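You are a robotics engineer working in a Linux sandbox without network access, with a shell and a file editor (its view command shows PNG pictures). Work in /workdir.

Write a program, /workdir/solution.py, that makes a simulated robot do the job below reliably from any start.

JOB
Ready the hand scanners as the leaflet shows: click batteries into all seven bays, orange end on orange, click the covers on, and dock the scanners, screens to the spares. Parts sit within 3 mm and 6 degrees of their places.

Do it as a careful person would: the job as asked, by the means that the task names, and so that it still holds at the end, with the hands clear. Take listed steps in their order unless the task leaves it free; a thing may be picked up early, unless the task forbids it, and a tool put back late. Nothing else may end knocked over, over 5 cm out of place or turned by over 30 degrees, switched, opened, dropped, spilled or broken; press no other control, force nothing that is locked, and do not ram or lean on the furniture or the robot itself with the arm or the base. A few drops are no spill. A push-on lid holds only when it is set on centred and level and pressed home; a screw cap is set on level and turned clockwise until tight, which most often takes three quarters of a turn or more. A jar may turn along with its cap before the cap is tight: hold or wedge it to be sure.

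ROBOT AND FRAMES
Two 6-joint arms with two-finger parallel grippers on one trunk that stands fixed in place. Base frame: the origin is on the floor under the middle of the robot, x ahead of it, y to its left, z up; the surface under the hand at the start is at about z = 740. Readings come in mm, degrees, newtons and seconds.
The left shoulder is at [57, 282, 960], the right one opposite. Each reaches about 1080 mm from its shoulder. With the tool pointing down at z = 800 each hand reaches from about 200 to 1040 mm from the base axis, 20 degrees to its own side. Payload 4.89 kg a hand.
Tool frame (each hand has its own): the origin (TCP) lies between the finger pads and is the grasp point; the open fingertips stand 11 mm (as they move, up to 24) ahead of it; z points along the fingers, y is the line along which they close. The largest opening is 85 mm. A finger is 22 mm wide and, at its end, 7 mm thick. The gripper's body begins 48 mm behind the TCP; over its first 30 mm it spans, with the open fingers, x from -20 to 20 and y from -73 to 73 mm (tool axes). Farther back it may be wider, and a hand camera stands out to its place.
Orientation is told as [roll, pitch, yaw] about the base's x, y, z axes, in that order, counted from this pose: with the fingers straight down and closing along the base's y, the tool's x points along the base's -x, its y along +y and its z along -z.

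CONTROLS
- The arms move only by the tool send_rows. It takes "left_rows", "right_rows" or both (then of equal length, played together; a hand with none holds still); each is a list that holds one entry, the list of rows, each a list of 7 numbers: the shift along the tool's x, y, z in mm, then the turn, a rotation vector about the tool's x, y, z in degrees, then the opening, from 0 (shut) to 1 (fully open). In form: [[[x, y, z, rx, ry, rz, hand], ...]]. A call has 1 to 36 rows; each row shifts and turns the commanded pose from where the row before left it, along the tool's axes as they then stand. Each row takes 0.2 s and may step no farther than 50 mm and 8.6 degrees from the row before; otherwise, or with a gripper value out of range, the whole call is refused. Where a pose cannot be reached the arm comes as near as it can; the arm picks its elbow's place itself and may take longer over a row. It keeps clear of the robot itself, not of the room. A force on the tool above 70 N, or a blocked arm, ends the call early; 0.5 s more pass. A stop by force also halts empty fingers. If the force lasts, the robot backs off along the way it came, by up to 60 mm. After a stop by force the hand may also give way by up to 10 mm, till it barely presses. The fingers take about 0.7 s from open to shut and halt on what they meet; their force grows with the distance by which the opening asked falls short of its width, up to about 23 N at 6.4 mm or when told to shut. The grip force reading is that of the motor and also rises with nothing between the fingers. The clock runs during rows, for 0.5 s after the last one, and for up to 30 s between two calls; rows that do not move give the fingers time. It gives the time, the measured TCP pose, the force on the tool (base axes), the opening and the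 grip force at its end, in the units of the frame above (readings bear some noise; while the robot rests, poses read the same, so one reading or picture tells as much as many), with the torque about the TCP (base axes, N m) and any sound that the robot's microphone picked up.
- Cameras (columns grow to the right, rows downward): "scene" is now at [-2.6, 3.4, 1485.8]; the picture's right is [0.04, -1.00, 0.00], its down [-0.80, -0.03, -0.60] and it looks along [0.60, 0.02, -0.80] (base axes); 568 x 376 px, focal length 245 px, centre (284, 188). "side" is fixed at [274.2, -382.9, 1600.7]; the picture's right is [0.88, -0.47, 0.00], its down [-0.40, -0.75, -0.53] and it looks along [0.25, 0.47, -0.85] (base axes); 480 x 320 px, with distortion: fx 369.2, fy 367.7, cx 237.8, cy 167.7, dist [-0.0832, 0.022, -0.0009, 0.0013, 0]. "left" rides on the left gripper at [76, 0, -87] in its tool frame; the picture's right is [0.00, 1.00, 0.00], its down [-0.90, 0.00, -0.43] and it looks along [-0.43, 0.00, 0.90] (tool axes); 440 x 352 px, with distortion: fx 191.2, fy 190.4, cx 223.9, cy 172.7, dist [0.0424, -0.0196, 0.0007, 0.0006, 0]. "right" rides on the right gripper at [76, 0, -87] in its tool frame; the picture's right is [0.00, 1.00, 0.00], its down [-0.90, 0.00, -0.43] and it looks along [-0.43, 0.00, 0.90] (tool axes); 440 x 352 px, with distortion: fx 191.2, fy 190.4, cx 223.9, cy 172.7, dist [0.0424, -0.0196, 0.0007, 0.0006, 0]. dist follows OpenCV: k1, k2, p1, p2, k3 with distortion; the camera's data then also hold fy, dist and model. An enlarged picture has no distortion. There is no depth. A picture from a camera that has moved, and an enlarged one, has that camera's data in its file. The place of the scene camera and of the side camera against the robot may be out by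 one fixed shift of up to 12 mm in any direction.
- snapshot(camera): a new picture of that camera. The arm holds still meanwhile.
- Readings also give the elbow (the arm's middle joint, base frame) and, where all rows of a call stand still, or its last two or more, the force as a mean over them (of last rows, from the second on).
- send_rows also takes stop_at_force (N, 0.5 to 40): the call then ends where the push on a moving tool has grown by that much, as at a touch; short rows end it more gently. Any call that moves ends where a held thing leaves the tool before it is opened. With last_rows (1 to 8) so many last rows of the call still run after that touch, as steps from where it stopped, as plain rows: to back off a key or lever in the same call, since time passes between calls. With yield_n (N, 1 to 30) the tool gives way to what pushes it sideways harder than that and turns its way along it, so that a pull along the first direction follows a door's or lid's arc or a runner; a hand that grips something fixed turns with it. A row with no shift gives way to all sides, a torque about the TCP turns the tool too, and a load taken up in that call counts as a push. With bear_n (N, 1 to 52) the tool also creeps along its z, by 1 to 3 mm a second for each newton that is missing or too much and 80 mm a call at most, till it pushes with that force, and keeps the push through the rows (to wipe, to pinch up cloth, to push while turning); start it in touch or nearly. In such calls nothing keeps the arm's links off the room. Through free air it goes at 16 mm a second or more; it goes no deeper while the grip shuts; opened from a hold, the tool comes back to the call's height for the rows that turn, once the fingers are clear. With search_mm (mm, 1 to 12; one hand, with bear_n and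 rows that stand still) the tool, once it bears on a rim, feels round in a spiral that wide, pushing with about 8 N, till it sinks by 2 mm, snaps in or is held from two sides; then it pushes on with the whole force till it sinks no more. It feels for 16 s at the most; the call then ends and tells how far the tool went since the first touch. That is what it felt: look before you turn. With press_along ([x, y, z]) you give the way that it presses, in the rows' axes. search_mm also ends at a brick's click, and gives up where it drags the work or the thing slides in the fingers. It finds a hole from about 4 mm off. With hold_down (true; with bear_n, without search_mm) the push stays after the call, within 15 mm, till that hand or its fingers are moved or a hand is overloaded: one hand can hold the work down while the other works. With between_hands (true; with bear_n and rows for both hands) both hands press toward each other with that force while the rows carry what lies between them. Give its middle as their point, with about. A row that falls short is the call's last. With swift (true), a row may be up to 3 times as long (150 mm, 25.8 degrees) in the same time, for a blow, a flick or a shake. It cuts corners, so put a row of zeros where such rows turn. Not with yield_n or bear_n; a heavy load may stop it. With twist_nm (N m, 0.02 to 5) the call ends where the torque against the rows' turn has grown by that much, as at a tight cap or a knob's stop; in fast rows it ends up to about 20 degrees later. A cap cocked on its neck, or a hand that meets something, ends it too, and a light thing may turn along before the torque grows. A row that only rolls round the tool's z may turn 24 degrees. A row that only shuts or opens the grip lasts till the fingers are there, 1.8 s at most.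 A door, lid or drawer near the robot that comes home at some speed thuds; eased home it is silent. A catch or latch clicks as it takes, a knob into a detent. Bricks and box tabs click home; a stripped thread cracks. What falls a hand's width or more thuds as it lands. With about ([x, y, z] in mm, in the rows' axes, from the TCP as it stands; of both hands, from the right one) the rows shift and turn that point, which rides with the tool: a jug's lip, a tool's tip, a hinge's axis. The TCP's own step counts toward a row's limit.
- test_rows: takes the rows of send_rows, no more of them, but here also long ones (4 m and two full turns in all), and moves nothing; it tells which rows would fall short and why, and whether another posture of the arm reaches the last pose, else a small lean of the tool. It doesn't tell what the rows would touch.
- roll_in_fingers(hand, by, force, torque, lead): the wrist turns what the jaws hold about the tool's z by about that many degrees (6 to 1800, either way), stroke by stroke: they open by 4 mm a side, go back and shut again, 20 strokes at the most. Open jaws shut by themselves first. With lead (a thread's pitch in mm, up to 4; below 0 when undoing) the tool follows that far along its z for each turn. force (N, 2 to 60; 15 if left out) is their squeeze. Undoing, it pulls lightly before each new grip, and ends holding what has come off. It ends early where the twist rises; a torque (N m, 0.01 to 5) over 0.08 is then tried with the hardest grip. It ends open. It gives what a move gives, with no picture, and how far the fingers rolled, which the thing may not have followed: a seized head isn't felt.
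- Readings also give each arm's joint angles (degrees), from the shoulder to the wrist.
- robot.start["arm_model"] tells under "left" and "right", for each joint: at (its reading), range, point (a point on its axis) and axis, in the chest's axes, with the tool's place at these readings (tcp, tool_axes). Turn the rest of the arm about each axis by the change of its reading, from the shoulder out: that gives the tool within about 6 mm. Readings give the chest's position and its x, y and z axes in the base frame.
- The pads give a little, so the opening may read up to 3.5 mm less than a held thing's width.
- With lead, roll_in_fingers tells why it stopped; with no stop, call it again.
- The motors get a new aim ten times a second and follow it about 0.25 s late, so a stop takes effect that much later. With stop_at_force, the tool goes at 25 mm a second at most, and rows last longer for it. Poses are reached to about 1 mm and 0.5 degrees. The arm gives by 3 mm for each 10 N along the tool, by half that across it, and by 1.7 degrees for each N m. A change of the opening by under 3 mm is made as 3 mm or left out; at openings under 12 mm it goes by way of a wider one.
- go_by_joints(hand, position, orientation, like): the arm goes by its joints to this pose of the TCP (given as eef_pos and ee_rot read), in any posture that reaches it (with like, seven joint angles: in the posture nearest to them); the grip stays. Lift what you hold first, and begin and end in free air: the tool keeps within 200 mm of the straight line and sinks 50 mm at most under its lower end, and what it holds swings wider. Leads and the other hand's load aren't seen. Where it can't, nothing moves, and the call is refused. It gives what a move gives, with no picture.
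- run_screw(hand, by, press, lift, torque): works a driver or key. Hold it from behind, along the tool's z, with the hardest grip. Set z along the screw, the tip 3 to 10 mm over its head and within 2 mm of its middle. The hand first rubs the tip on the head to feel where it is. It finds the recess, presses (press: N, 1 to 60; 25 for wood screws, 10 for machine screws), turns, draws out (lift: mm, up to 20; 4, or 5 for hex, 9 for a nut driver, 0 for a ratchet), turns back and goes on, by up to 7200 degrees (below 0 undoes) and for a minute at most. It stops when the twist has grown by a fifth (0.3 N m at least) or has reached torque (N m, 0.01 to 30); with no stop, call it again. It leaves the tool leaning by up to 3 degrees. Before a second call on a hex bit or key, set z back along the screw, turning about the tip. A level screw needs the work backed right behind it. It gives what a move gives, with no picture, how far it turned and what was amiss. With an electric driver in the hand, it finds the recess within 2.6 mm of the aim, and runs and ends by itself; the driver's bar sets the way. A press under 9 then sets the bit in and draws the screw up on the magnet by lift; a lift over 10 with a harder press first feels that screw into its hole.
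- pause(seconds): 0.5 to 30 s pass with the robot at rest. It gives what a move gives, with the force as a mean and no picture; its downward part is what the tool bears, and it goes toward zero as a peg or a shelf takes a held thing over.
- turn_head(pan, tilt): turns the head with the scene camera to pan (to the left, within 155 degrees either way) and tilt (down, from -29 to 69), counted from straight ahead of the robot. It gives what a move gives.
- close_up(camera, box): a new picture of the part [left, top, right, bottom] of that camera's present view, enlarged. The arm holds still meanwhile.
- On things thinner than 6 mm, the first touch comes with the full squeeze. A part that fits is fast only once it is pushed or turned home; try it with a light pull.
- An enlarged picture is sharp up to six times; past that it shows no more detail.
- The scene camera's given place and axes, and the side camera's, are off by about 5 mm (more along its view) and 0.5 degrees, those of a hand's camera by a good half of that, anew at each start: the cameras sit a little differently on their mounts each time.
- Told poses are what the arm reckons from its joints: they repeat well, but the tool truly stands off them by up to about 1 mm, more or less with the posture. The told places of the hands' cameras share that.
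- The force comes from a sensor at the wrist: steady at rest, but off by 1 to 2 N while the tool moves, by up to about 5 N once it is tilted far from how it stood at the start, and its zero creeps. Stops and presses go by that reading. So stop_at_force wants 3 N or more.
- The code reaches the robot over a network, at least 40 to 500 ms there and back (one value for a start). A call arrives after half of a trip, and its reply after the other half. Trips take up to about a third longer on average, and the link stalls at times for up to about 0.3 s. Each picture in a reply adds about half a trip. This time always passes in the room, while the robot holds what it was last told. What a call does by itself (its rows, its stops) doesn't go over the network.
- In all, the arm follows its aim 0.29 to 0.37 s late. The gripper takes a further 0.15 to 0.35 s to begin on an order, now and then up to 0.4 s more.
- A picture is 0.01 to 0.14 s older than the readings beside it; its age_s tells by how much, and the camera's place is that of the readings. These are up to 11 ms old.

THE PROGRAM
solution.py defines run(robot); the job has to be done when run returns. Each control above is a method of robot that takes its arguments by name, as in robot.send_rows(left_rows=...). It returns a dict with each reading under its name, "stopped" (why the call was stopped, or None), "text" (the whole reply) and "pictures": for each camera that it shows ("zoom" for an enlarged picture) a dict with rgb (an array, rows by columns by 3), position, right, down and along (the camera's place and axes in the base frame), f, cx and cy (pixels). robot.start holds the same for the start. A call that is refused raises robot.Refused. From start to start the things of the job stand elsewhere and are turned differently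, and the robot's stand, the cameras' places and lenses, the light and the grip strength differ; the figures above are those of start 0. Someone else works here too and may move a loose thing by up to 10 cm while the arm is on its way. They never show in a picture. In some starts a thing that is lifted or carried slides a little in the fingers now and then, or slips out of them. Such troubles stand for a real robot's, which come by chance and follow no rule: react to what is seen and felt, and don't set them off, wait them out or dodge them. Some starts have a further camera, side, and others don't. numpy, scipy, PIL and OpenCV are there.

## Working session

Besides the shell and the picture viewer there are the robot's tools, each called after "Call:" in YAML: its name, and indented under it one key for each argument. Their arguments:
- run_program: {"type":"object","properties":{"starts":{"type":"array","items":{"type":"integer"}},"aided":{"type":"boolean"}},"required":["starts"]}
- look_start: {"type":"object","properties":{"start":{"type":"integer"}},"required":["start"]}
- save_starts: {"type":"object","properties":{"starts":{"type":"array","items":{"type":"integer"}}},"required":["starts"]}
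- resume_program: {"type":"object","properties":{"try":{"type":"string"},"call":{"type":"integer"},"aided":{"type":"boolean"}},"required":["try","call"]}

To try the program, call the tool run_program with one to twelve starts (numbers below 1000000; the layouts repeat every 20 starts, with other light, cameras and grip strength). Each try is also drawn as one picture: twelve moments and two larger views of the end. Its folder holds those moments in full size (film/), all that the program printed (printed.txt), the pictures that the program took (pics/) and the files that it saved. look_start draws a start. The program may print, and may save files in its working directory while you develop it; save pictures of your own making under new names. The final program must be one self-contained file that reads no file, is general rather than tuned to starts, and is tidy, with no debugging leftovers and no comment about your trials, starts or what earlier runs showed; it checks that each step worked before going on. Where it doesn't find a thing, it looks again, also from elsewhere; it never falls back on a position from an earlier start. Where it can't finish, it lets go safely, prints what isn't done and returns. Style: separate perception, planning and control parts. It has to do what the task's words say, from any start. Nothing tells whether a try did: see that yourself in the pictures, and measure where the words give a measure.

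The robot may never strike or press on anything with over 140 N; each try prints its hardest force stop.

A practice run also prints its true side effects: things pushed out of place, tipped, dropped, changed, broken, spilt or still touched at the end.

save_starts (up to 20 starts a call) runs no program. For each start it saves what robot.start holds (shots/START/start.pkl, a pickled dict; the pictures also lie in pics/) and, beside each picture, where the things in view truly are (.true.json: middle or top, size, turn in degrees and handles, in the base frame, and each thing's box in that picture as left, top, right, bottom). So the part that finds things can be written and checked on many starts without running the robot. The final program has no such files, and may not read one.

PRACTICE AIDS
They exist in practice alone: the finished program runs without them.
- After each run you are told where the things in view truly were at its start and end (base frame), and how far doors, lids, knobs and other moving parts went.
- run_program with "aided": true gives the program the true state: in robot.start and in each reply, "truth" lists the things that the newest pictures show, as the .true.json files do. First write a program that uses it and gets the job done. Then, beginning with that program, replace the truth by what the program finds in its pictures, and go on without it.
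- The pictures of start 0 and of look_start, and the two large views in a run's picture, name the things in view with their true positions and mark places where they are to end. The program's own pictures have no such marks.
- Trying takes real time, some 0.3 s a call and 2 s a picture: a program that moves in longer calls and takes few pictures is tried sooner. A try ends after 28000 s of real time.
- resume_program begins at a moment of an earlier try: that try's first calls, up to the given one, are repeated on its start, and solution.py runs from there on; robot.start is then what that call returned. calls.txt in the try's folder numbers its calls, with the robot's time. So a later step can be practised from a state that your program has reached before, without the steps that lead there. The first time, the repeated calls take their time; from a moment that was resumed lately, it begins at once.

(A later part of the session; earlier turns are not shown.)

```bash
cd /workdir; cat src/b_percept.py
```

```text
# ======================================================================================
# Perception: models of the parts
# ======================================================================================

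# Colour measures (weights of red, green and blue) that rise across an edge.
LIGHT = np.array([0.35, 0.5, 0.15])
RED = np.array([1.0, 0.0, 0.0])
GREEN = np.array([0.0, 1.0, 0.0])
WARM = np.array([0.6, 0.0, -0.8])
YELLOW = np.array([0.6, 0.5, -0.6])

SPARE_BAYS = [shift(x, -38.2, 16.0) for x in (-96, -32, 32, 96)]
DOCKS = [shift(x, 46.6, 16.0) for x in (-90, 0, 90)]
DOCK_DEPTH = 28.0
SCANNER_BAY = shift(0, -5.0, 18.5)
COVER_SEAT = shift(0, -5.0, 22.0)
UPRIGHT = turn(z=180) @ turn(x=90) @ shift(0, 75, -11)


def edge(a, b, colour, count, trim=1.5, face=(0, 0, 1)):
    """Points on the edge a-b as rows (point, tangent, side, colour).

    The colour measure is higher on the left of the edge, seen from outside its face.
    """
    a, b = np.array(a, float), np.array(b, float)
    length = np.linalg.norm(b - a)
    tangent = (b - a) / length
    along = np.linspace(trim, length - trim, count) if count > 1 else [length / 2]
    return [np.r_[a + tangent * s, tangent, np.cross(face, tangent), colour] for s in along]


def outline(x0, x1, y0, y1, z, colour, count, trim=1.5):
    """The near, right, far and left edge of a level rectangle that is richer in the colour."""
    corners = [(x0, y0, z), (x1, y0, z), (x1, y1, z), (x0, y1, z)]
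    return [edge(corners[k], corners[(k + 1) % 4], colour, count, trim) for k in range(4)]


def placed(model, pose, eye):
    """The edges of a model that sits at the pose."""
    rows = np.reshape(model(carry(inverse(pose), eye)), (-1, 12))
    turned = (rows[:, 3:9].reshape(-1, 3) @ pose[:3, :3].T).reshape(-1, 6)
    return list(np.hstack([carry(pose, rows[:, :3]), turned, rows[:, 9:]]))


def bay_edges(bay, eye, rim, depth):
    """The printed floor of an empty bay, as far as its rim lets the eye see it."""
    x, y, floor = bay[:3, 3]

    def border(middle, half, sign, seen_from):
        lip = middle + sign * (half + rim)
        hidden_to = lip + (lip - seen_from) * depth / (eye[2] - floor - depth)
        return (lip, floor + depth) if sign * (lip - hidden_to) > 0.6 else (lip - 0.6 * sign, floor)

    (right, z1), (left, z2) = border(x, 18, 1, eye[0]), border(x, 18, -1, eye[0])
    (far, z3), (near, z4) = border(y, 28, 1, eye[1]), border(y, 28, -1, eye[1])
    rows = edge((right, y - 24, z1), (right, y + 12, z1), LIGHT, 8)
    rows += edge((left, y + 12, z2), (left, y - 24, z2), LIGHT, 8)
    rows += edge((x + 16, far, z3), (x - 16, far, z3), RED, 7)
    rows += edge((x - 16, near, z4), (x + 16, near, z4), LIGHT, 7)
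    rows += edge((x - 15, y + 14.5, floor), (x + 15, y + 14.5, floor), WARM, 8)
    for pad in (x - 9, x, x + 9):
        sides = outline(pad - 2.6, pad + 2.6, y + 21.1, y + 27.0, floor + 0.1, GREEN, 1)
        rows += sides[0] + sides[1] + sides[3]
    return rows


def dock_edges(dock):
    x, y, floor = dock[:3, 3]
    top = floor + DOCK_DEPTH
    sides = outline(x - 34.8, x + 34.8, y - 17.8, y + 17.8, top, LIGHT, 6, 4)
    del sides[2]
    sides += outline(x - 30.6, x + 30.6, y - 13.6, y + 13.6, top, -LIGHT, 6, 4)
    return sum(sides, [])


def cradle_edges(eye, bays=SPARE_BAYS, docks=()):
    rows = [row for bay in bays for row in bay_edges(bay, eye, 0.6, 3.0)]
    return rows + [row for dock in docks for row in dock_edges(dock)]


def screen_edges():
    """A scanner's front: the yellow rim, the screen and the orange key."""
    rim, panel = outline(-28, 28, -75, 54, 0, YELLOW, 12, 3), outline(-23, 23, -66.7, 54, 0, -YELLOW, 12, 3)
    del rim[2], panel[2]
    screen, key = outline(-20.2, 20.2, -2, 59, 0, LIGHT, 6, 3), outline(-13.9, 13.9, -17.3, -7.2, 0, WARM, 6, 3)
    return sum(rim + panel + screen + key, [])


def scanner_edges(eye, bay=False):
    """The yellow bands on a scanner's back and, if asked, its empty bay; or else its front."""
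    z = 22.0
    if eye[2] < z:
        return screen_edges() if eye[2] < 0 else []
    rows = edge((26, -39.6, z), (-26, -39.6, z), YELLOW, 10)
    rows += edge((-26, 29.2, z), (26, 29.2, z), YELLOW, 10)
    rows += edge((26, 53.9, z), (-26, 53.9, z), YELLOW, 10)
    if eye[0] < 27:
        rows += edge((28, -71, z), (28, -41, z), YELLOW, 7) + edge((28, 31, z), (28, 52, z), YELLOW, 5)
    if eye[0] > -27:
        rows += edge((-28, -41, z), (-28, -71, z), YELLOW, 7) + edge((-28, 52, z), (-28, 31, z), YELLOW, 5)
    return rows + (bay_edges(SCANNER_BAY, eye, 1.1, 3.5) if bay else [])


def battery_edges(eye):
    z = 13.0
    if eye[2] < z:
        return []
    rows = sum(outline(-15.1, 15.1, -25.1, 11.1, z + 0.1, RED, 8, 2), [])
    rows += edge((-17, 15, z), (17, 15, z), WARM, 10)
    if eye[1] < 26:
        rows += edge((17, 28, z), (-17, 28, z), WARM, 8)
    if eye[0] < 17:
        rows += edge((18, 16, z), (18, 28, z), WARM, 4)
    if eye[0] > -17:
        rows += edge((-18, 28, z), (-18, 16, z), WARM, 4)
    return rows


def cover_edges(eye):
    """A cover's dark silhouette: the foot of each wall that the eye sees, the top of the others."""
    walls = (eye[1] < -32, eye[0] > 22, eye[1] > 32, eye[0] < -22)
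    tops, feet = (outline(-22, 22, -32, 32, z, -LIGHT, 12, 2) for z in (12.0, 0.0))
    return sum((foot if seen else top for top, foot, seen in zip(tops, feet, walls)), [])


WHITE, DARK, BLUE, ORANGE, GOLD = range(5)
PAINTS = np.float32([(170, 178, 190), (50, 55, 62), (35, 65, 125), (190, 95, 35), (200, 160, 30)])
TABLE_GREY = (140, 145, 150)
CELL = 2.0


class Kind:
    """A kind of part: a box of one shade with patches (low corner, high corner, shade) of others.

    edges is its fine model. Its stamp is its look from above with a rim of table, one pixel to a
    cell, to be matched at the levels and through the tint with at least that score.
    """

    def __init__(self, name, size, shade, patches=(), edges=None, rim=0, score=1.0, levels=None, tint=np.copy):
        def shades_at(points):
            shades = np.full(points.shape[:-1], shade)
            for low, high, other in patches:
                shades[np.all((points > low) & (points < high), -1)] = other
            return shades

        self.name, self.size, self.edges = name, np.array(size, float), edges
        self.score, self.levels, self.tint = score, levels or size[2:], tint
        half = self.size / 2
        self.middle = half * (0, 0, 1)
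        self.box = self.middle - half, self.middle + half
        x, y = np.meshgrid(*(np.arange(0.5 - h - rim, h + rim) for h in half[:2]))
        image = PAINTS[shades_at(np.dstack([x, y, np.full_like(x, size[2] + 0.5)]))]
        image[(abs(x) > half[0]) | (abs(y) > half[1])] = TABLE_GREY
        self.stamp = cv2.resize(image, None, fx=1 / CELL, fy=1 / CELL, interpolation=cv2.INTER_AREA)
        skin = []
        for normal in np.vstack([np.eye(3), -np.eye(3)]):
            spans = [[n * h] if n else np.linspace(0.7 - h, h - 0.7, int(h / 1.5) + 1) for n, h in zip(normal, half)]
            skin += [(*point, *normal) for point in product(*spans)]
        self.skin, self.normals = np.hsplit(np.array(skin), 2)
        self.shades = shades_at(self.middle + self.skin + self.normals / 2)


def bay_patches(bay):
    x, y, z = bay[:3, 3]
    return [((x - 18, y - 28, z), (x + 18, y + 15, z + 1), WHITE), ((x - 18, y + 15, z), (x + 18, y + 28, z + 1), ORANGE)]


def yellowness(image):
    return np.maximum(image @ np.float32([-0.5, 1.5, -1.0]), 0)


CRADLE = Kind("cradle", (270, 154, 16), DARK, sum(map(bay_patches, SPARE_BAYS), []), cradle_edges, -4, 0.68)
DOCK = Kind("dock", (70, 36, DOCK_DEPTH), DARK)
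BAY = Kind("bay", (42, 62, 0), DARK, bay_patches(shift()), score=0.7)
SCANNER = Kind("scanner", (56, 150, 22), GOLD,
               [((-29, 54, -1), (29, 76, 23), DARK), ((-28, -40, 22), (28, 29, 23), DARK), *bay_patches(COVER_SEAT),
                ((-23, -67, -1), (23, 55, 0), DARK), ((-20, -63, -1), (20, -22, 0), WHITE),
                ((-14, -17, -1), (14, -7, 0), ORANGE)], scanner_edges, 7, 0.65, tint=yellowness)
BATTERY = Kind("battery", (36, 56, 13), BLUE,
               [((-19, 15, 0), (19, 29, 14), ORANGE), ((-15, -25, 13), (15, 11, 14), WHITE)], battery_edges, 1, 0.55)
COVER = Kind("cover", (44, 64, 12), DARK, (), cover_edges, 5, 0.72, levels=(0, 12))


# ======================================================================================
# Perception: pictures
# ======================================================================================

WORK_AREA = lying(650, 0, TABLE, -90)
WORK_RADIUS = 540.0

Marks = namedtuple("Marks", "points pixels normals tried")
Fit = namedtuple("Fit", "pose support count")


def gripper_boxes(opening):
    """Boxes (low corner, high corner) in the tool frame that hold the gripper's parts."""
    half, tip = opening / 2, fingertip_lead(opening)
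    boxes = [((-38, -40, -150), (38, 40, -72)), ((-21, -45, -80), (21, 45, -56))]
    for x, y0, y1, z0, z1 in ((11.5, half - 1, half + 6.5, tip - 7, tip + 1),
                              (12, half - 1, half + 13, tip - 40, tip - 6.5),
                              (21, half - 3, half + 33, tip - 62, tip - 37),
                              (21, 5, 75, -95, tip - 58)):
        boxes += [((-x, y0, z0), (x, y1, z1)), ((-x, -y1, z0), (x, -y0, z1))]
    return boxes


def told_pose(picture):
    u, _, vt = np.linalg.svd(np.column_stack([picture[k] for k in ("right", "down", "along")]))
    pose = shift(*picture["position"])
    pose[:3, :3] = u @ vt
    return pose


class View:
    """One picture with its camera, and the boxes (pose, low, high) that block its sight."""

    def __init__(self, picture, pose, blockers=()):
        self.image = picture["rgb"].astype(np.float32)
        self.pose = pose
        self.lens = np.array([[picture["f"], 0, picture["cx"] - 0.5],
                              [0, picture.get("fy", picture["f"]), picture["cy"] - 0.5], [0, 0, 1]])
        self.blockers = list(blockers)

    def project(self, points, camera=None):
        rays = carry(inverse(self.pose if camera is None else camera), points) @ self.lens.T
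        return rays[..., :2] / np.maximum(rays[..., 2:], 1.0)

    def sample(self, pixels):
        pixels = pixels.astype(np.float32)
        return cv2.remap(self.image, pixels[..., 0], pixels[..., 1], cv2.INTER_CUBIC,
                         borderMode=cv2.BORDER_REPLICATE)

    def hidden(self, points, boxes):
        hidden = np.zeros(len(points), bool)
        for pose, low, high in boxes:
            back = inverse(pose)
            eye = carry(back, self.pose[:3, 3])
            rays = carry(back, points) - eye + 1e-9
            a, b = (np.array(low) - eye) / rays, (np.array(high) - eye) / rays
            enter, leave = np.minimum(a, b).max(-1), np.maximum(a, b).min(-1)
            hidden |= (enter < leave) & (enter < 1) & (leave > 0)
        return hidden

    def sees(self, points):
        pixels = self.project(points)
        framed = np.all((pixels > 3) & (pixels < np.array(self.image.shape[1::-1]) - 4), -1)
        return framed & ~self.hidden(points, self.blockers)

    def pixels(self, points):
        """The rows and columns at which the points appear, kept within the picture."""
        last = np.array(self.image.shape[1::-1]) - 1
        return tuple(np.moveaxis(np.clip(self.project(points) + 0.5, 0, last).astype(int), -1, 0)[::-1])

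    def beneath(self, pixels, z):
        """The points at those heights that appear at the pixels."""
        rays = np.c_[pixels, np.ones(len(pixels))] @ np.linalg.inv(self.lens).T @ self.pose[:3, :3].T
        return self.pose[:3, 3] + rays * ((z - self.pose[2, 3]) / rays[:, 2])[:, None]

    def grown(self, image, by, at):
        """The image with its bright areas grown by so many mm, as measured at that point."""
        radius = round(by * self.lens[0, 0] / max(carry(inverse(self.pose), at)[2], 100))
        return cv2.dilate(image.astype(np.uint8), np.ones((2 * radius + 1,) * 2))

    def shades(self):
        """The shade of each pixel, judged against the grey of the table."""
        image = cv2.GaussianBlur(self.image, (0, 0), 0.8) + 6
        faintest = image.min(2)
        red, green, blue = np.moveaxis(image / np.median(image[faintest >= np.percentile(faintest, 50)], 0), 2, 0)
        warm = red > 2.2 * blue
        return np.select([blue > 1.6 * red, warm & (green < 0.62 * red), warm, green < 0.56], [BLUE, ORANGE, GOLD, DARK], WHITE)

    def evidence(self, things):
        """For each shade and pixel: 1 where the shade shows, less if one of the things explains it, else -1."""
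        expected = np.zeros(self.image.shape[:2], np.uint8)
        for thing in sorted(things, key=lambda thing: carry(thing.pose, thing.kind.middle)[2]):
            kind, layer = thing.kind, np.zeros_like(expected)
            facing = kind.normals @ (carry(inverse(thing.pose), self.pose[:3, 3]) - kind.middle) > 0
            layer[self.pixels(carry(thing.pose, kind.middle + kind.skin[facing]))] = kind.shades[facing] + 1
            layer = self.grown(layer, 2, thing.pose[:3, 3])
            expected = np.where(layer > 0, layer, expected)
        shades = self.shades()
        maps = np.float32([np.where(shades <= DARK, 0.2, -1)] + [
            np.where(shades == shade, 1 - 0.7 * self.grown(expected == shade + 1, 3, WORK_AREA[:3, 3]), -1)
            for shade in (DARK, BLUE, ORANGE, GOLD)])
        unseen = cv2.rectangle(np.zeros_like(expected), (0, 0), expected.shape[::-1], 1, 5)
        for pose, low, high in self.blockers:
            cv2.fillConvexPoly(unseen, cv2.convexHull(np.int32(self.project(carry(pose, lattice(low, high, 6))))), 1)
        return maps * (unseen == 0)

    def plan(self, frame, radius, levels):
        """The lightest of the level planes about the frame, as seen from above."""
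        cells = int(2 * radius / CELL) + 1
        planes = []
        for z in levels:
            corner = inverse(self.pose) @ frame @ shift(-radius, -radius, z)
            mapping = self.lens @ (corner[:3, [0, 1, 3]] * [CELL, CELL, 1])
            planes.append(cv2.warpPerspective(self.image, mapping, (cells, cells), borderMode=cv2.BORDER_REPLICATE,
                                              flags=cv2.INTER_LINEAR | cv2.WARP_INVERSE_MAP))
        return np.max(planes, axis=0)

    def find(self, kind, frame, radius, any_turn=True):
        """Rough poses of what looks like the kind within the radius of the frame, the best first."""
        border = radius + max(kind.stamp.shape) * CELL / 2
        found = []
        for yaw in range(0, 90, 6) if any_turn else range(-12, 13, 6):
            turned = frame @ turn(z=yaw)
            plan = kind.tint(self.plan(turned, border, kind.levels))
            plan[::2, ::2] += 16  # a grain, so that faint shades score low
            for quarter in range(4 if any_turn else 1):
                stamp = kind.tint(np.rot90(kind.stamp, -quarter)).copy()
                scores = cv2.matchTemplate(plan, stamp, cv2.TM_CCOEFF_NORMED)
                peaks = (scores > kind.score) & (scores == cv2.dilate(scores, np.ones((15, 15))))
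                for cell in np.argwhere(peaks):
                    y, x = (cell + (np.array(stamp.shape[:2]) - 1) / 2) * CELL - border
                    if math.hypot(x, y) < radius:
                        found.append((scores[tuple(cell)], turned @ lying(x, y, 0, 90 * quarter)))
        best = []
        for score, pose in sorted(found, key=lambda pair: -pair[0]):
            if all(apart(pose, other) > 0.7 * kind.size[0] for other in best):
                if kind is not BATTERY or self.blueness(pose) > 1.3:
                    best.append(pose)
                    log('      like', kind.name, round(float(score), 2), fmt(pose))  #DBG
        return best

    def blueness(self, battery):
        """How much bluer than its label a battery's frame looks: about 1 where there is none."""
        x, y = np.meshgrid(np.arange(-19, 19.1), np.arange(-29, 15.1))
        colours = self.sample(self.project(carry(battery, np.dstack([x, y, np.full_like(x, 13)])))) + 10
        frame, label = np.percentile(colours[..., 2] / colours[..., 0], (88, 35))
        return frame / label

    def marks(self, model, pose, reach):
        """Seek the model's edges within reach (mm) of where the pose puts them."""
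        rows = np.reshape(model(carry(inverse(pose), self.pose[:3, 3])), (-1, 12))
        rows = rows[self.sees(carry(pose, rows[:, :3]))]
        if not len(rows):
            return Marks(np.zeros((0, 3)), np.zeros((0, 2)), np.zeros((0, 2)), 0)
        points = rows[:, :3]
        pixels = self.project(carry(pose, points))
        along = self.project(carry(pose, points + 0.5 * rows[:, 3:6])) - pixels
        aside = self.project(carry(pose, points + 0.5 * rows[:, 6:9])) - pixels
        normals = along[:, ::-1] * [-1, 1] / np.linalg.norm(along, axis=1, keepdims=True)
        normals *= np.where((normals * aside).sum(1, keepdims=True) < 0, -1, 1)
        span = max(2.0, reach * 2 * np.median(np.linalg.norm(along, axis=1)))
        offsets = np.arange(-span, span + 0.01, 0.25)
        line = pixels[:, None] + normals[:, None] * offsets[:, None]
        colours = sum(self.sample(line + along[:, None] * k) for k in (-2, -1, 0, 1, 2)) / 5
        measure = (colours * rows[:, None, 9:]).sum(2).astype(np.float32)
        slope = 4 * np.gradient(cv2.GaussianBlur(measure, (13, 1), 2.0), axis=1)
        best = slope[:, 1:-1].argmax(1) + 1
        before, peak, after = (slope[np.arange(len(best)), best + k] for k in (-1, 0, 1))
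        fine = np.clip(0.5 * (before - after) / np.minimum(before - 2 * peak + after, -1e-6), -1, 1)
        found = (peak > 2.0) & (peak >= before) & (peak >= after)
        pixels = pixels + normals * (offsets[best] + 0.25 * fine)[:, None]
        return Marks(points[found], pixels[found], normals[found], len(rows))

    def misses(self, marks, pose, camera=None):
        """How many pixels each mark lies off the model's edge."""
        return ((self.project(carry(pose, marks.points), camera) - marks.pixels) * marks.normals).sum(1)

    def fit(self, model, guess, spread, reaches=(4, 2, 1, 0.7)):
        """The pose near the guess that lays the model's edges on those in the picture.

        spread tells how far each of the guess's three shifts and three turns may be out.
        """
        prior = np.diag(1 / np.square(spread))
        six = np.zeros(6)
        for reach in reaches:
            marks = self.marks(model, guess @ nudge(six), reach)
            if len(marks.points) < 8:
                return Fit(guess, 0.0, 0)
            pose = guess @ nudge(six)
            base = self.misses(marks, pose)
            slopes = np.stack([self.misses(marks, guess @ nudge(six + 0.01 * axis)) - base
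                               for axis in np.eye(6)], 1) / 0.01
            step = np.zeros(6)
            for scale in (1.0, 0.6, 0.35, 0.2, 0.2):
                misses = base + slopes @ step
                weighted = slopes.T * (4 / (1 + (misses / max(0.3, 1.5 * scale * reach)) ** 2))
                step -= np.linalg.solve(weighted @ slopes + prior, weighted @ misses + prior @ (six + step))
            six += step
        pose = guess @ nudge(six)
        count = int((np.abs(self.misses(marks, pose)) < 0.8).sum())
        return Fit(pose, count / marks.tried, count)


def calibrate(views, cradle):
    """The mount error of a hand's camera and the cradle's pose, from views of the empty cradle.

    Each view may also be a little out by itself, as the told poses of the arm are.
    """
    def unpack(x):
        slips = x[10:].reshape(-1, 3)
        return [shift(*own) @ view.pose @ nudge(x[:6]) for view, own in zip(views, slips)], cradle @ lying(*x[6:10])

    def misfit(x):
        cameras, pose = unpack(x)
        misses = [view.misses(seen, pose, camera) for view, seen, camera in zip(views, marks, cameras)]
        return np.concatenate([m / (1 + (m / 0.3) ** 2) ** 0.25 for m in misses] + [0.5 * x / spread])

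    marks = []
    for view in views:
        rough = view.find(CRADLE, cradle, 25, any_turn=False) or [cradle]
        fit = view.fit(cradle_edges, rough[0], (8, 8, 6, 1, 1, 3), (6, 4, 2, 1, 0.7))
        log('   cal view', fmt(fit))  #DBG
        if fit.support < 0.7:
            raise Trouble("the cradle is not where it was seen")
        marks.append(view.marks(cradle_edges, fit.pose, 0.7))
    spread = np.r_[3, 3, 5, 0.5, 0.5, 0.5, 30, 30, 0.5, 5, np.full(3 * len(views), 0.35)]
    x = least_squares(misfit, np.zeros(len(spread)), method="lm").x
    log('   calib', np.round(x, 2).tolist())  #DBG
    if np.abs(x[10:]).max() > 1.8:
        raise Trouble("the views of the cradle disagree")
    return nudge(x[:6]), unpack(x)[1]


def likeliest(kind, views, things, seed=0):
    """The pose, turned any way, in which a part best matches the shades in the views.

    Random poses are bred toward a good match. Returns the best pose with its match, as a sum
    and as a share of the most that it could be.
    """
    random = np.random.default_rng(seed)
    evidence = [np.array([cv2.GaussianBlur(layer, (0, 0), 1.2) for layer in view.evidence(things)]) for view in views]
    some = random.permutation(len(kind.skin))[:600]
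    skin, normals, shades = kind.skin[some], kind.normals[some], kind.shades[some]

    def match(turns, middles):
        points = skin @ turns.inv().as_matrix() + middles[:, None]
        total, most = -8 * np.maximum(TABLE - 1 - points[..., 2].min(1), 0), 0
        for view, maps in zip(views, evidence):
            sight = turns.inv().apply(view.pose[:3, 3] - middles)
            facing = np.maximum(sight @ normals.T, 0) / np.linalg.norm(sight, axis=1, keepdims=True)
            total = total + (facing * maps[(shades, *view.pixels(points))]).sum(1)
            most = most + facing @ np.where(shades == WHITE, 0.2, 1)
        return total, total / most

    def breed():
        count = 800
        odds = np.maximum(evidence[0][np.setdiff1d(shades, WHITE)].max(0), 0.01) ** 3
        starts = np.unravel_index(random.choice(odds.size, 4 * count, p=odds.ravel() / odds.sum()), odds.shape)
        middles = views[0].beneath(np.transpose(starts[::-1]), TABLE + random.uniform(5, 25 + kind.size[1] / 2, 4 * count))
        turns = Rotation.from_quat(random.normal(size=(4 * count, 4)))
        for step in np.geomspace(kind.size[1] / 4, 0.5, 30):
            parents = np.repeat(np.argsort(-match(turns, middles)[0])[:count // 8], 8)
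            steps = random.normal(0, step, (count, 6)) * random.random((count, 1))
            flips = np.pi * np.eye(20, 3)[random.integers(20, size=count)]
            turns = turns[parents] * Rotation.from_rotvec(flips) * Rotation.from_rotvec(steps[:, 3:] * 3 / kind.size[[1, 0, 1]])
            middles = middles[parents] + steps[:, :3]
        totals, shares = match(turns, middles)
        best = totals.argmax()
        pose = shift(*middles[best]) @ turn(*turns[best].as_rotvec(degrees=True)) @ shift(*-kind.middle)
        log('      bred', fmt(pose), round(totals[best]), round(shares[best], 2))  #DBG
        return totals[best], shares[best], pose

    return max((breed() for _ in range(3)), key=lambda result: result[0])[1:]
```

```bash
cd /workdir; cat src/c_scene.py src/d_plan.py
```

```text
# ======================================================================================
# Perception: what lies where
# ======================================================================================

# How far a guess may be out, as three shifts and three turns.
LEVEL = (5, 5, 0.4, 0.05, 0.05, 6)
IN_HAND = (3, 1, 4, 1, 4, 1)
FOREIGN_HEIGHT = 65.0


class Part:
    """A part; one that has strayed may lie anywhere near its pose."""

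    def __init__(self, kind, pose, strayed=False):
        self.kind, self.pose, self.strayed = kind, pose, strayed
        self.searched = False
        self.failed_grips = []

    @property
    def middle(self):
        return carry(self.pose, self.kind.middle)

    @property
    def lies_flat(self):
        return self.pose[2, 2] > 0.995 and abs(self.pose[2, 3] - TABLE) < 4


class Seat:
    """A place on a host part, and whether a part of the kind has gone home in it."""

    def __init__(self, kind, host, offset):
        self.kind, self.host, self.offset = kind, host, offset
        self.filled = False

    @property
    def pose(self):
        return self.host.pose @ self.offset


class Scene:
    """Where the parts were last seen, and how far the job has come."""

    def __init__(self):
        self.cradle = Part(CRADLE, WORK_AREA, strayed=True)
        self.loose = []
        self.seats = [Seat(BATTERY, self.cradle, bay) for bay in SPARE_BAYS]
        self.seats += [Seat(SCANNER, self.cradle, dock @ UPRIGHT) for dock in DOCKS]
        self.first_view = self.last_view = None
        self.surroundings = self.foreign_gaps = None
        self.spots = []

    def lying(self, kind):
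        return [part for part in self.loose if part.kind is kind]

    def vacant(self, kind):
        return [seat for seat in self.seats if seat.kind is kind and not seat.filled]

    def strays(self):
        return [part for part in [self.cradle] + self.loose if part.strayed]

    def things(self, but=None):
        """All that has a known place, without the part but and what is in it."""
        def known(part):
            return part is not but and not part.strayed

        docks = [Part(DOCK, self.cradle.pose @ dock) for dock in DOCKS if known(self.cradle)]
        seated = [seat for seat in self.seats if seat.filled and known(seat.host)]
        return [*filter(known, [self.cradle] + self.loose), *docks, *seated]

    def obstacles(self, points, but=None):
        """How far the points lie beside each thing on the table, and the heights of the things' tops."""
        gaps, tops = [np.full(len(points), -math.inf)], [TABLE]
        if self.first_view:
            gaps.append(self.foreign_gaps[self.first_view.pixels(points * (1, 1, 0) + (0, 0, TABLE))])
            tops.append(TABLE + FOREIGN_HEIGHT)
        for thing in self.things(but):
            back = inverse(at_height(levelled(thing.pose), 0))
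            corners, local = carry(back @ thing.pose, lattice(*thing.kind.box)), carry(back, points)
            gaps.append(np.maximum(local - corners.max(0), corners.min(0) - local)[:, :2].max(1))
            tops.append(corners[:, 2].max())
        return np.array(gaps), np.array(tops)[:, None]

    # ---- views of the whole table

    def begin(self, view):
        """Take stock of the parts, and of all else that stands on the table."""
        cradles = sightings(view, CRADLE)
        if not cradles:
            raise Trouble("the cradle is not to be seen")
        self.cradle.pose, self.cradle.strayed = cradles[0], False
        for kind in (SCANNER, BATTERY, COVER):
            poses = sightings(view, kind)
            for k in range(len(self.vacant(kind))):
                self.loose.append(Part(kind, poses[k]) if k < len(poses) else Part(kind, cradles[0], strayed=True))
            if kind is SCANNER:
                self.seats += [seat for part in self.loose
                               for seat in (Seat(BATTERY, part, SCANNER_BAY), Seat(COVER, part, COVER_SEAT))]
        self.spots = [part.pose[:2, 3] for part in self.loose if not part.strayed]
        self.first_view = self.last_view = view
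        unexplained = view.evidence(self.things()).max(0) > 0.9
        self.surroundings = view.grown(unexplained, 4, WORK_AREA[:3, 3]) > 0
        table = view.shades() == WHITE
        foreign = cv2.morphologyEx(np.uint8(unexplained & binary_fill_holes(table)), cv2.MORPH_OPEN, np.ones((9, 9)))
        scale = np.linalg.norm(self.cradle.middle - view.pose[:3, 3]) / view.lens[0, 0]
        self.foreign_gaps = (distance_transform_edt(foreign == 0) - distance_transform_edt(foreign)) * scale

    def review(self, view):
        """Note which loose parts no longer lie as they did."""
        self.last_view = view
        for kind in (SCANNER, BATTERY, COVER):
            poses = sightings(view, kind) if self.lying(kind) else []
            for part in self.lying(kind):
                near = [pose for pose in poses if apart(pose, part.pose) < 22]
                part.strayed = part.strayed or not near or not part.lies_flat
                if not part.strayed:
                    part.pose, part.searched = near[0], False

    def correct(self, cradle):
        """Shift all that the overview showed by as much as it was wrong about the cradle."""
        error = shift(*(cradle - self.cradle.pose)[:2, 3])
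        self.cradle.pose = cradle
        for thing in {*self.loose, self.first_view, self.last_view}:
            thing.pose = error @ thing.pose
        self.spots = [spot + error[:2, 3] for spot in self.spots]
        return error

    def hints(self, part):
        """Where to look for a stray: at new blots of its shades, at its last place, at older blots."""
        view = self.last_view
        shown = view.evidence(self.things())[np.setdiff1d(part.kind.shades, WHITE)].max(0) > 0.9

        def blots(mask):
            mask = cv2.morphologyEx(np.uint8(mask), cv2.MORPH_OPEN, np.ones((3, 3)))
            _, _, stats, middles = cv2.connectedComponentsWithStats(view.grown(mask, 4, part.middle))
            places = view.beneath(middles[1:][stats[1:, cv2.CC_STAT_AREA] > 600], TABLE + 12)
            places = [place for place in places if np.linalg.norm(place - WORK_AREA[:3, 3]) < WORK_RADIUS]
            return sorted(places, key=lambda place: np.linalg.norm(place - part.middle))

        last = np.r_[part.middle[:2], TABLE + 20]
        return blots(shown & ~self.surroundings)[:3] + [last] + blots(shown & (self.foreign_gaps < 0))[:3]

    # ---- close views

    def recognise(self, part, views):
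        """Take a stray's pose from close views. Returns whether they show it."""
        share, pose = likeliest(part.kind, views, self.things())
        found = Part(part.kind, pose)
        twins = [thing for thing in self.things() if thing.kind is part.kind
                 and np.linalg.norm(carry(thing.pose, part.kind.middle) - found.middle) < 16]
        log('   recognised', part.kind.name, fmt(pose), np.round(found.middle, 1), round(share, 2), len(twins))  #DBG
        if share < 0.45 or twins:
            return False
        part.pose = levelled(pose) if found.lies_flat else pose
        part.strayed, part.searched = False, True
        return True

    def host_edges(self, seat):
        """The model of the seat's host as it now is."""
        seats = [other for other in self.seats if other.host is seat.host]
        empty = [other.offset for other in seats if other.kind is BATTERY and not other.filled]
        filled = [other.offset for other in seats if other.kind is BATTERY and other.filled]
        docks = [other.offset @ inverse(UPRIGHT) for other in self.vacant(SCANNER) if seat.kind is SCANNER]

        def model(eye):
            rows = cradle_edges(eye, empty, docks) if seat.host is self.cradle else scanner_edges(eye, bool(empty))
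            return rows + [row for bay in filled for row in placed(battery_edges, bay, eye)]
        return model

    def sight_host(self, view, seat):
        """Take the pose of the seat's host from a close view, in which the nearest bay serves as the landmark."""
        host = seat.host
        host.pose = guess = levelled(host.pose)
        bay = min((other for other in self.seats if other.host is host and other.kind is BATTERY),
                  key=lambda other: apart(other.pose, seat.pose))
        found = [] if seat.kind is SCANNER else view.find(BATTERY if bay.filled else BAY, bay.pose, 22, any_turn=False)
        if found:
            turned = abs(wrap(yaw_of(found[0]) - yaw_of(guess))) > 5
            guess = found[0] @ inverse(bay.offset) if turned else shift(*(found[0] - bay.pose)[:3, 3]) @ guess
        around = self.host_edges(seat)
        fit = view.fit(lambda eye: placed(around, inverse(bay.offset), eye), guess @ bay.offset, LEVEL, (4, 3, 2, 1, 0.7))
        log('   host', len(found), fmt(fit), 'was', fmt(bay.pose))  #DBG
        if fit.support < 0.6 or fit.count < 25:
            host.strayed = True
            raise Trouble(f"the {host.kind.name} is not where it was seen")
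        host.pose = fit.pose @ inverse(bay.offset)


def sightings(view, kind):
    """The poses of all that looks like a part of the kind lying flat on the table, the best first."""
    fits = [(rough, view.fit(kind.edges, rough, (2, 2, 0.1, 0.01, 0.01, 3), (4, 2, 1.5)))
            for rough in view.find(kind, WORK_AREA, WORK_RADIUS)]
    return [fit.pose if fit.support > 0.6 else rough for rough, fit in fits]


def sight(view, part):
    """The exact pose of a part that lies flat, from a close view of the place where it was last seen."""
    kind, guess = part.kind, levelled(part.pose)
    for rough in sorted(view.find(kind, guess, 25, any_turn=False), key=lambda pose: apart(pose, guess)):
        fit = view.fit(kind.edges, rough, LEVEL, (3, 2, 1, 0.7))
        log('   sight', kind.name, fmt(fit), 'was', fmt(part.pose))  #DBG
        if fit.support > 0.7:
            return fit.pose
    raise Trouble(f"the {kind.name} is not where it was seen")


def sight_held(view, kind, tool, held):
    """The pose in the tool's frame of a part that may have slid in the fingers, or None."""
    fit = view.fit(lambda eye: placed(kind.edges, held, eye), tool, IN_HAND, (6, 4, 2, 1, 0.7))
    log('   held', fmt(Fit(inverse(tool) @ fit.pose @ held, *fit[1:])), 'moved', np.round(difference(tool, fit.pose), 1).tolist())  #DBG
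    return inverse(tool) @ fit.pose @ held if fit.support > 0.5 else None


# ======================================================================================
# Planning: the arms' ways
# ======================================================================================

FREE_HEIGHT = TABLE + 94.0
CAMERA = np.array([76.0, 0.0, -87.0])
SIGHT_LINE = np.array([-0.43, 0.0, 0.903])
WRIST_BOXES = [((38, -24, -115), (100, 24, -72)), ((-60, -60, -330), (60, 60, -150))]


class Kinematics:
    """One arm's joints: where they put the tool, and whether they can follow a way."""

    def __init__(self, model, chest):
        self.moving = [k for k, (low, high) in enumerate(model["range"]) if high > low]
        self.rest = np.array(model["at"])[self.moving]
        self.limits = np.array(model["range"])[self.moving]
        self.points = carry(chest, model["point"])[self.moving]
        axes = np.array(model["axis"])[self.moving] @ chest[:3, :3].T
        self.axes = axes / np.linalg.norm(axes, axis=1, keepdims=True)
        self.cross = np.array([np.cross(np.eye(3), axis) for axis in self.axes])
        tool = shift(*model["tcp"])
        tool[:3, :3] = Rotation.from_matrix(np.transpose(model["tool_axes"])).as_matrix()
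        self.tool = chest @ tool

    def forward(self, joints):
        """The tool's pose, and its shift and turn for a degree of each joint."""
        pose, points, axes = np.eye(4), [], []
        for angle, point, axis, cross in zip(np.radians(joints - self.rest), self.points, self.axes, self.cross):
            points.append(pose[:3, :3] @ point + pose[:3, 3])
            axes.append(pose[:3, :3] @ axis)
            link = np.eye(4)
            link[:3, :3] += math.sin(angle) * cross + (1 - math.cos(angle)) * cross @ cross
            link[:3, 3] = point - link[:3, :3] @ point
            pose = pose @ link
        pose = pose @ self.tool
        shifts = np.radians(np.cross(axes, pose[:3, 3] - np.array(points)))
        return pose, np.hstack([shifts, axes]).T

    def solve(self, joints, goal):
        """The joints near the given ones that put the tool at the goal, or None."""
        for _ in range(25):
            pose, slopes = self.forward(joints)
            miss = (difference(pose, goal).reshape(2, 3) @ pose[:3, :3].T).ravel()
            if np.abs(miss).max() < 0.3:
                return joints
            step = np.linalg.solve(slopes.T @ slopes + 1e-3 * np.eye(len(joints)), slopes.T @ miss)
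            joints = joints + step * min(1.0, 25 / np.abs(step).max())
        return None

    def room(self, joints):
        """How far the joints are from their limits, and the elbow and the wrist from being straight."""
        spare = np.minimum(joints - self.limits[:, 0], self.limits[:, 1] - joints)
        return float(min(*spare, spare[2] - 10, joints[4] - 4))

    def strain(self, *poses):
        """A cost that grows near the limits of the joints: infinite if a pose is out of reach."""
        joints, least = self.rest, math.inf
        for pose in poses:
            joints = self.solve(joints, pose)
            if joints is None:
                return math.inf
            joints[-1] = wrap(joints[-1])
            least = min(least, self.room(joints))
        return 600 / least if least > 8 else math.inf

    def follows(self, joints, poses):
        for pose in poses:
            joints = self.solve(joints, pose)
            if joints is None or self.room(joints) < 1:
                return False
        return True


def sweeps(start, goal):
    """The ways from start to goal as lists of poses, the wrist's shorter way round first."""
    _, _, z, w = Rotation.from_matrix(start[:3, :3].T @ goal[:3, :3]).as_quat()
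    roll = wrap(2 * math.degrees(math.atan2(z, w)))
    swing = difference(start, goal @ turn(z=-roll))
    for angle in (roll, roll - math.copysign(360, roll)):
        count = math.ceil(max(math.hypot(angle, *swing[3:]) / 8.2, np.linalg.norm(swing[:3]) / 38, 1))
        yield [start @ nudge(swing * k / count) @ turn(z=angle * k / count) for k in range(1, count + 1)]


def lane(scene):
    """How far before the cradle's middle the hands turn and go sideways: short of the leaflet and of docked scanners."""
    return 10 if len(scene.vacant(SCANNER)) == len(DOCKS) else 130


def route(scene, arm, joints, start, goal, lowest):
    """Back to the lane, across with the wrist's turn and out again, nowhere under lowest(pose)."""
    def in_lane(pose):
        beyond = carry(inverse(scene.cradle.pose), pose[:3, 3])[1] + lane(scene)
        return shift(*-max(beyond, 0) * scene.cradle.pose[:3, 1]) @ pose if abs(pose[1, 3]) < 600 else pose

    for sweep in sweeps(in_lane(start), in_lane(goal)):
        poses = [start, *next(sweeps(start, in_lane(start))), *sweep, *next(sweeps(in_lane(goal), goal))]
        heights = maximum_filter1d([lowest(pose) for pose in poses], 3)
        poses = [at_height(pose, max(z, pose[2, 3])) for pose, z in zip(poses, heights)]
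        if arm.follows(joints, poses[::3] + [goal]):
            return poses
    raise Trouble("the arm has no way there")


def bulk(kind):
    """The box that holds a part; a scanner is carried with its cover on."""
    low, high = kind.box
    return low, high + (0, 0, COVER.size[2] * (kind is SCANNER))


def hand_points(opening, part=None, held=None):
    """Points all through a hand and the part in it, in the tool's frame."""
    points = [lattice(*box, 4) for box in gripper_boxes(opening) + WRIST_BOXES]
    return np.vstack(points + ([carry(held, lattice(*bulk(part.kind), 6))] if part else []))


def clear_height(scene, tool, points, but):
    """The height of the tool at which its points pass just over all that lies under them."""
    points = carry(tool, points)
    gaps, tops = scene.obstacles(points, but)
    floors = np.where(gaps < 8, tops, 0).max(0).clip(TABLE + 12)
    return tool[2, 3] + 9 + (floors - points[:, 2]).max()


def crowding(scene, tool, points, but):
    """A cost for a tool whose points come close to other things, or that leans out toward the leaflet."""
    points = carry(tool, points)
    gaps, tops = scene.obstacles(points, but)
    heights = points[:, 2] - tops
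    gap = np.maximum(gaps[1:], 4 * heights[1:]).min()
    camera, wrist = carry(tool, [CAMERA, (0, 0, -250)])[:, 0] - scene.cradle.pose[0, 3]
    return 25 * max(0.0, 4 - gap) + 100 * max(0.0, -heights[0].min()) + 2 * max(0.0, camera - 70, wrist - 200)


def tool_pose(x, y, z, yaw=0.0, pitch=0.0):
    return lying(x, y, z, yaw) @ turn(y=pitch) @ FINGERS_DOWN


def viewpoint(target, distance, yaw, pitch):
    """The tool's pose at which its camera looks at the target point from that distance."""
    tool = tool_pose(0, 0, 0, yaw, pitch)
    return shift(*(target - carry(tool, CAMERA + distance * SIGHT_LINE))) @ tool


def lookouts(scene, arm, place):
    """Three poses high over the table from which the camera sees the place from different sides."""
    for ahead, aside in ((55, 120), (-70, 0), (55, -120)):
        farthest = min(place[0], scene.cradle.pose[0, 3] + 5) + ahead
        poses = [tool_pose(farthest - back, place[1] + aside, TABLE + 205) for back in range(0, 180, 30)]
        yield next((pose for pose in poses if arm.strain(pose) < math.inf), poses[-1])


def over_part(grasp):
    """Where the camera sees the whole part before the fingers go down to it."""
    return grasp @ shift(-18, 0, -64)


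def over_seat(kind, tool):
    """Where the camera sees both the seat and the part in the fingers."""
    return shift(z=DOCK_DEPTH + 20) @ tool if kind is SCANNER else shift(z=26) @ tool @ shift(x=-46)


# ======================================================================================
# Planning: grips and transfers
# ======================================================================================

FINGER_GAP = 3.0
WIDE_GAP = 9.0
TIP_HEIGHTS = {BATTERY: 5.5, COVER: 4.0, SCANNER: 4.0}
FACES = [turn(), turn(x=180), turn(x=90), turn(x=-90), turn(y=90), turn(y=-90)]

Hold = namedtuple("Hold", "side grip")
# twin: the turn in the seat of a part that fits either way round; holds: one, or two with the
# part's pose at the meeting of the hands.
Transfer = namedtuple("Transfer", "cost part seat twin holds meeting")


class Grip:
    """The tool's pose in a part's frame, the width between the fingers, and a cost for a poor grip."""

    def __init__(self, tool, width, cost=0.0):
        self.tool, self.width, self.cost = tool, width, cost


def face_grips(kind, face):
    """The grips from above on a part that is turned by face: across or along, at its middle or to a side."""
    low, high = bulk(kind)
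    width, length, height = np.abs(face[:3, :3]) @ (high - low)
    frame = shift(*(low + high) / 2) @ inverse(face) @ shift(z=max(TIP_HEIGHTS[kind], height - 30) - height / 2)
    for span, other, yaws in ((width, length, (90, -90)), (length, width, (0, 180))):
        for yaw, aside in product(yaws, (0, -6, 6) if other > 50 else (0,)):
            if span + 2 * WIDE_GAP < 85:
                tool = frame @ turn(z=yaw) @ shift(aside, 0, fingertip_lead(span)) @ FINGERS_DOWN
                yield Grip(tool, round(span, 1), 2 * abs(aside) + 50 * (span > other))


# A scanner is docked by its black end, with the camera on the side of the screen. The tool leans
# so that it reaches the docks and sees the whole scanner.
DOCKING_GRIP = Grip(shift(0, 63, 11) @ turn(x=90) @ turn(z=-90) @ turn(y=-20), 56.0)
SEATING_GRIPS = {BATTERY: list(face_grips(BATTERY, FACES[0])), COVER: list(face_grips(COVER, FACES[0])),
                 SCANNER: [DOCKING_GRIP]}
GRIPS = {kind: grips + [grip for face in FACES[kind is not SCANNER:] for grip in face_grips(kind, face)]
         for kind, grips in SEATING_GRIPS.items()}


def takings(scene, arms, part):
    """The cost of each hold by which the part can be taken from where it lies."""
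    costs = {}
    for grip in GRIPS[part.kind]:
        grasp = part.pose @ grip.tool
        if grasp[2, 2] < -0.6:
            cost = crowding(scene, grasp, hand_points(grip.width + 2 * FINGER_GAP), part)
            cost += grip.cost + 200 * (1 + grasp[2, 2]) + 100 * part.failed_grips.count(grip)
            costs.update({Hold(side, grip): cost + arms[side].strain(grasp, over_part(grasp)) for side in SIDES})
    return {hold: cost for hold, cost in costs.items() if cost < math.inf}


def puttings(arms, seat):
    """Each hold by which a part can be put into the seat, as (cost, hold, twin)."""
    twins = (turn(), turn(z=180)) if seat.kind is COVER else (turn(),)
    ways = [(arms[side].strain(tool, over_seat(seat.kind, tool)), Hold(side, grip), twin)
            for side, grip, twin in product(SIDES, SEATING_GRIPS[seat.kind], twins)
            for tool in [seat.pose @ twin @ grip.tool]]
    return [way for way in ways if way[0] < math.inf]


@lru_cache(maxsize=None)
def clash(first, second):
    """Whether two hands with these grips on one part would touch each other."""
    points = np.vstack([hand_points(second.width + 2 * gap) for gap in (0, WIDE_GAP)])
    points = carry(inverse(first.tool) @ second.tool, points)
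    boxes = gripper_boxes(first.width) + gripper_boxes(first.width + 2 * WIDE_GAP) + WRIST_BOXES
    return any(np.all((points + 4 > low) & (points - 4 < high), 1).any() for low, high in boxes)


def meeting(scene, arms, part, holds):
    """The cost and the part's pose for the easiest, lowest meeting of the hands before the cradle."""
    left, right = (hold.grip for hold in sorted(holds, key=lambda hold: hold.side))
    if clash(left, right):
        return math.inf, None
    across = right.tool[:3, 2] - left.tool[:3, 2]
    downward = right.tool[:3, 2] + left.tool[:3, 2] - 0.01 * (right.tool[:3, 0] + left.tool[:3, 0])
    facing = np.eye(4)
    facing[1, :3] = across / np.linalg.norm(across)
    facing[0, :3] = np.cross(downward, across) / np.linalg.norm(np.cross(downward, across))
    facing[2, :3] = np.cross(facing[0, :3], facing[1, :3])
    points = np.vstack([lattice(*bulk(part.kind), 6)] + [carry(grip.tool @ shift(z=-back), hand_points(grip.width))
                                                         for grip in (left, right) for back in (0, 60)])
    options = []
    for (aside, before), (yaw, tip), roll in product(((100, 185), (-20, 185), (40, lane(scene) + 50)),
                                                     ((0, 0), (25, 10), (-25, -10)), (0, 35, -35)):
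        pose = shift(*carry(scene.cradle.pose, (aside, -before, 0))) @ turn(z=yaw) @ turn(x=tip) @ turn(y=roll)
        pose = pose @ facing @ shift(*-part.kind.middle)
        pose = at_height(pose, clear_height(scene, pose, points, part) + 8)
        strain = sum(arms[side].strain(pose @ grip.tool, pose @ grip.tool @ shift(z=-90)) for side, grip in holds)
        options.append((strain + carry(pose, part.kind.middle)[2] - TABLE, pose))
    return min(options, key=lambda option: option[0])


def transfers(scene, arms, part, seats):
    """For each seat, the easiest way to bring the part there; it changes hands only where it has to."""
    taking = takings(scene, arms, part)
    meet = lru_cache(maxsize=None)(lambda *holds: meeting(scene, arms, part, holds))
    for seat, putting in seats.items():
        best = min((Transfer(taking[hold] + cost, part, seat, twin, [hold], None)
                    for cost, hold, twin in putting if hold in taking),
                   key=lambda way: way.cost, default=Transfer(math.inf, part, seat, None, [], None))
        pairs = [(taking[first] + cost + 200, (first, second), twin) for first in taking
                 for cost, second, twin in putting if first.side != second.side]
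        for cost, holds, twin in sorted(pairs, key=lambda pair: pair[0]):
            if cost + 100 < best.cost and cost + meet(*holds)[0] < best.cost:
                best = Transfer(cost + meet(*holds)[0], part, seat, twin, holds, meet(*holds)[1])
        yield best._replace(cost=best.cost + apart(part.pose, seat.pose) / 20)


def next_transfer(scene, arms, kind, side):
    """What to bring where next, such that all seats get a part in reach.

    First comes a part that lies askew or, of the scanners, one beside the docks; then one that
    lies free, and one for the hand of that side.
    """
    def urgency(way):
        beside = kind is SCANNER and carry(inverse(scene.cradle.pose), way.part.middle)[1] > -100
        return way.part.lies_flat, not beside, way.cost > 150, way.holds[0].side != side, way.cost

    seats = {seat: puttings(arms, seat) for seat in scene.vacant(kind)}
    table = [list(transfers(scene, arms, part, seats)) for part in scene.lying(kind)]
    pairs = zip(*linear_sum_assignment([[min(way.cost, 1e6) for way in row] for row in table]))
    ways = [table[part][seat] for part, seat in pairs if table[part][seat].holds]
    if not ways:
        raise Trouble(f"no {kind.name} can be brought to its place")
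    return min(ways, key=urgency)


def resting_place(scene, arm, tool, opening, part, held):
    """The tool's pose at which it sets the part down on a free spot of the table."""
    face = min(FACES, key=lambda face: (face @ inverse(held))[2, 2])
    rest = shift(z=TABLE - carry(face, lattice(*bulk(part.kind)))[:, 2].min()) @ face @ inverse(held)
    points = hand_points(opening, part, held)
    goals = [lying(*spot, 0, yaw) @ rest for spot in scene.spots for yaw in range(0, 360, 45)]
    return min(goals, key=lambda goal: 3 * crowding(scene, shift(z=1) @ goal, points, part) + arm.strain(goal)
               + np.linalg.norm(difference(tool, goal)) / 10)
```

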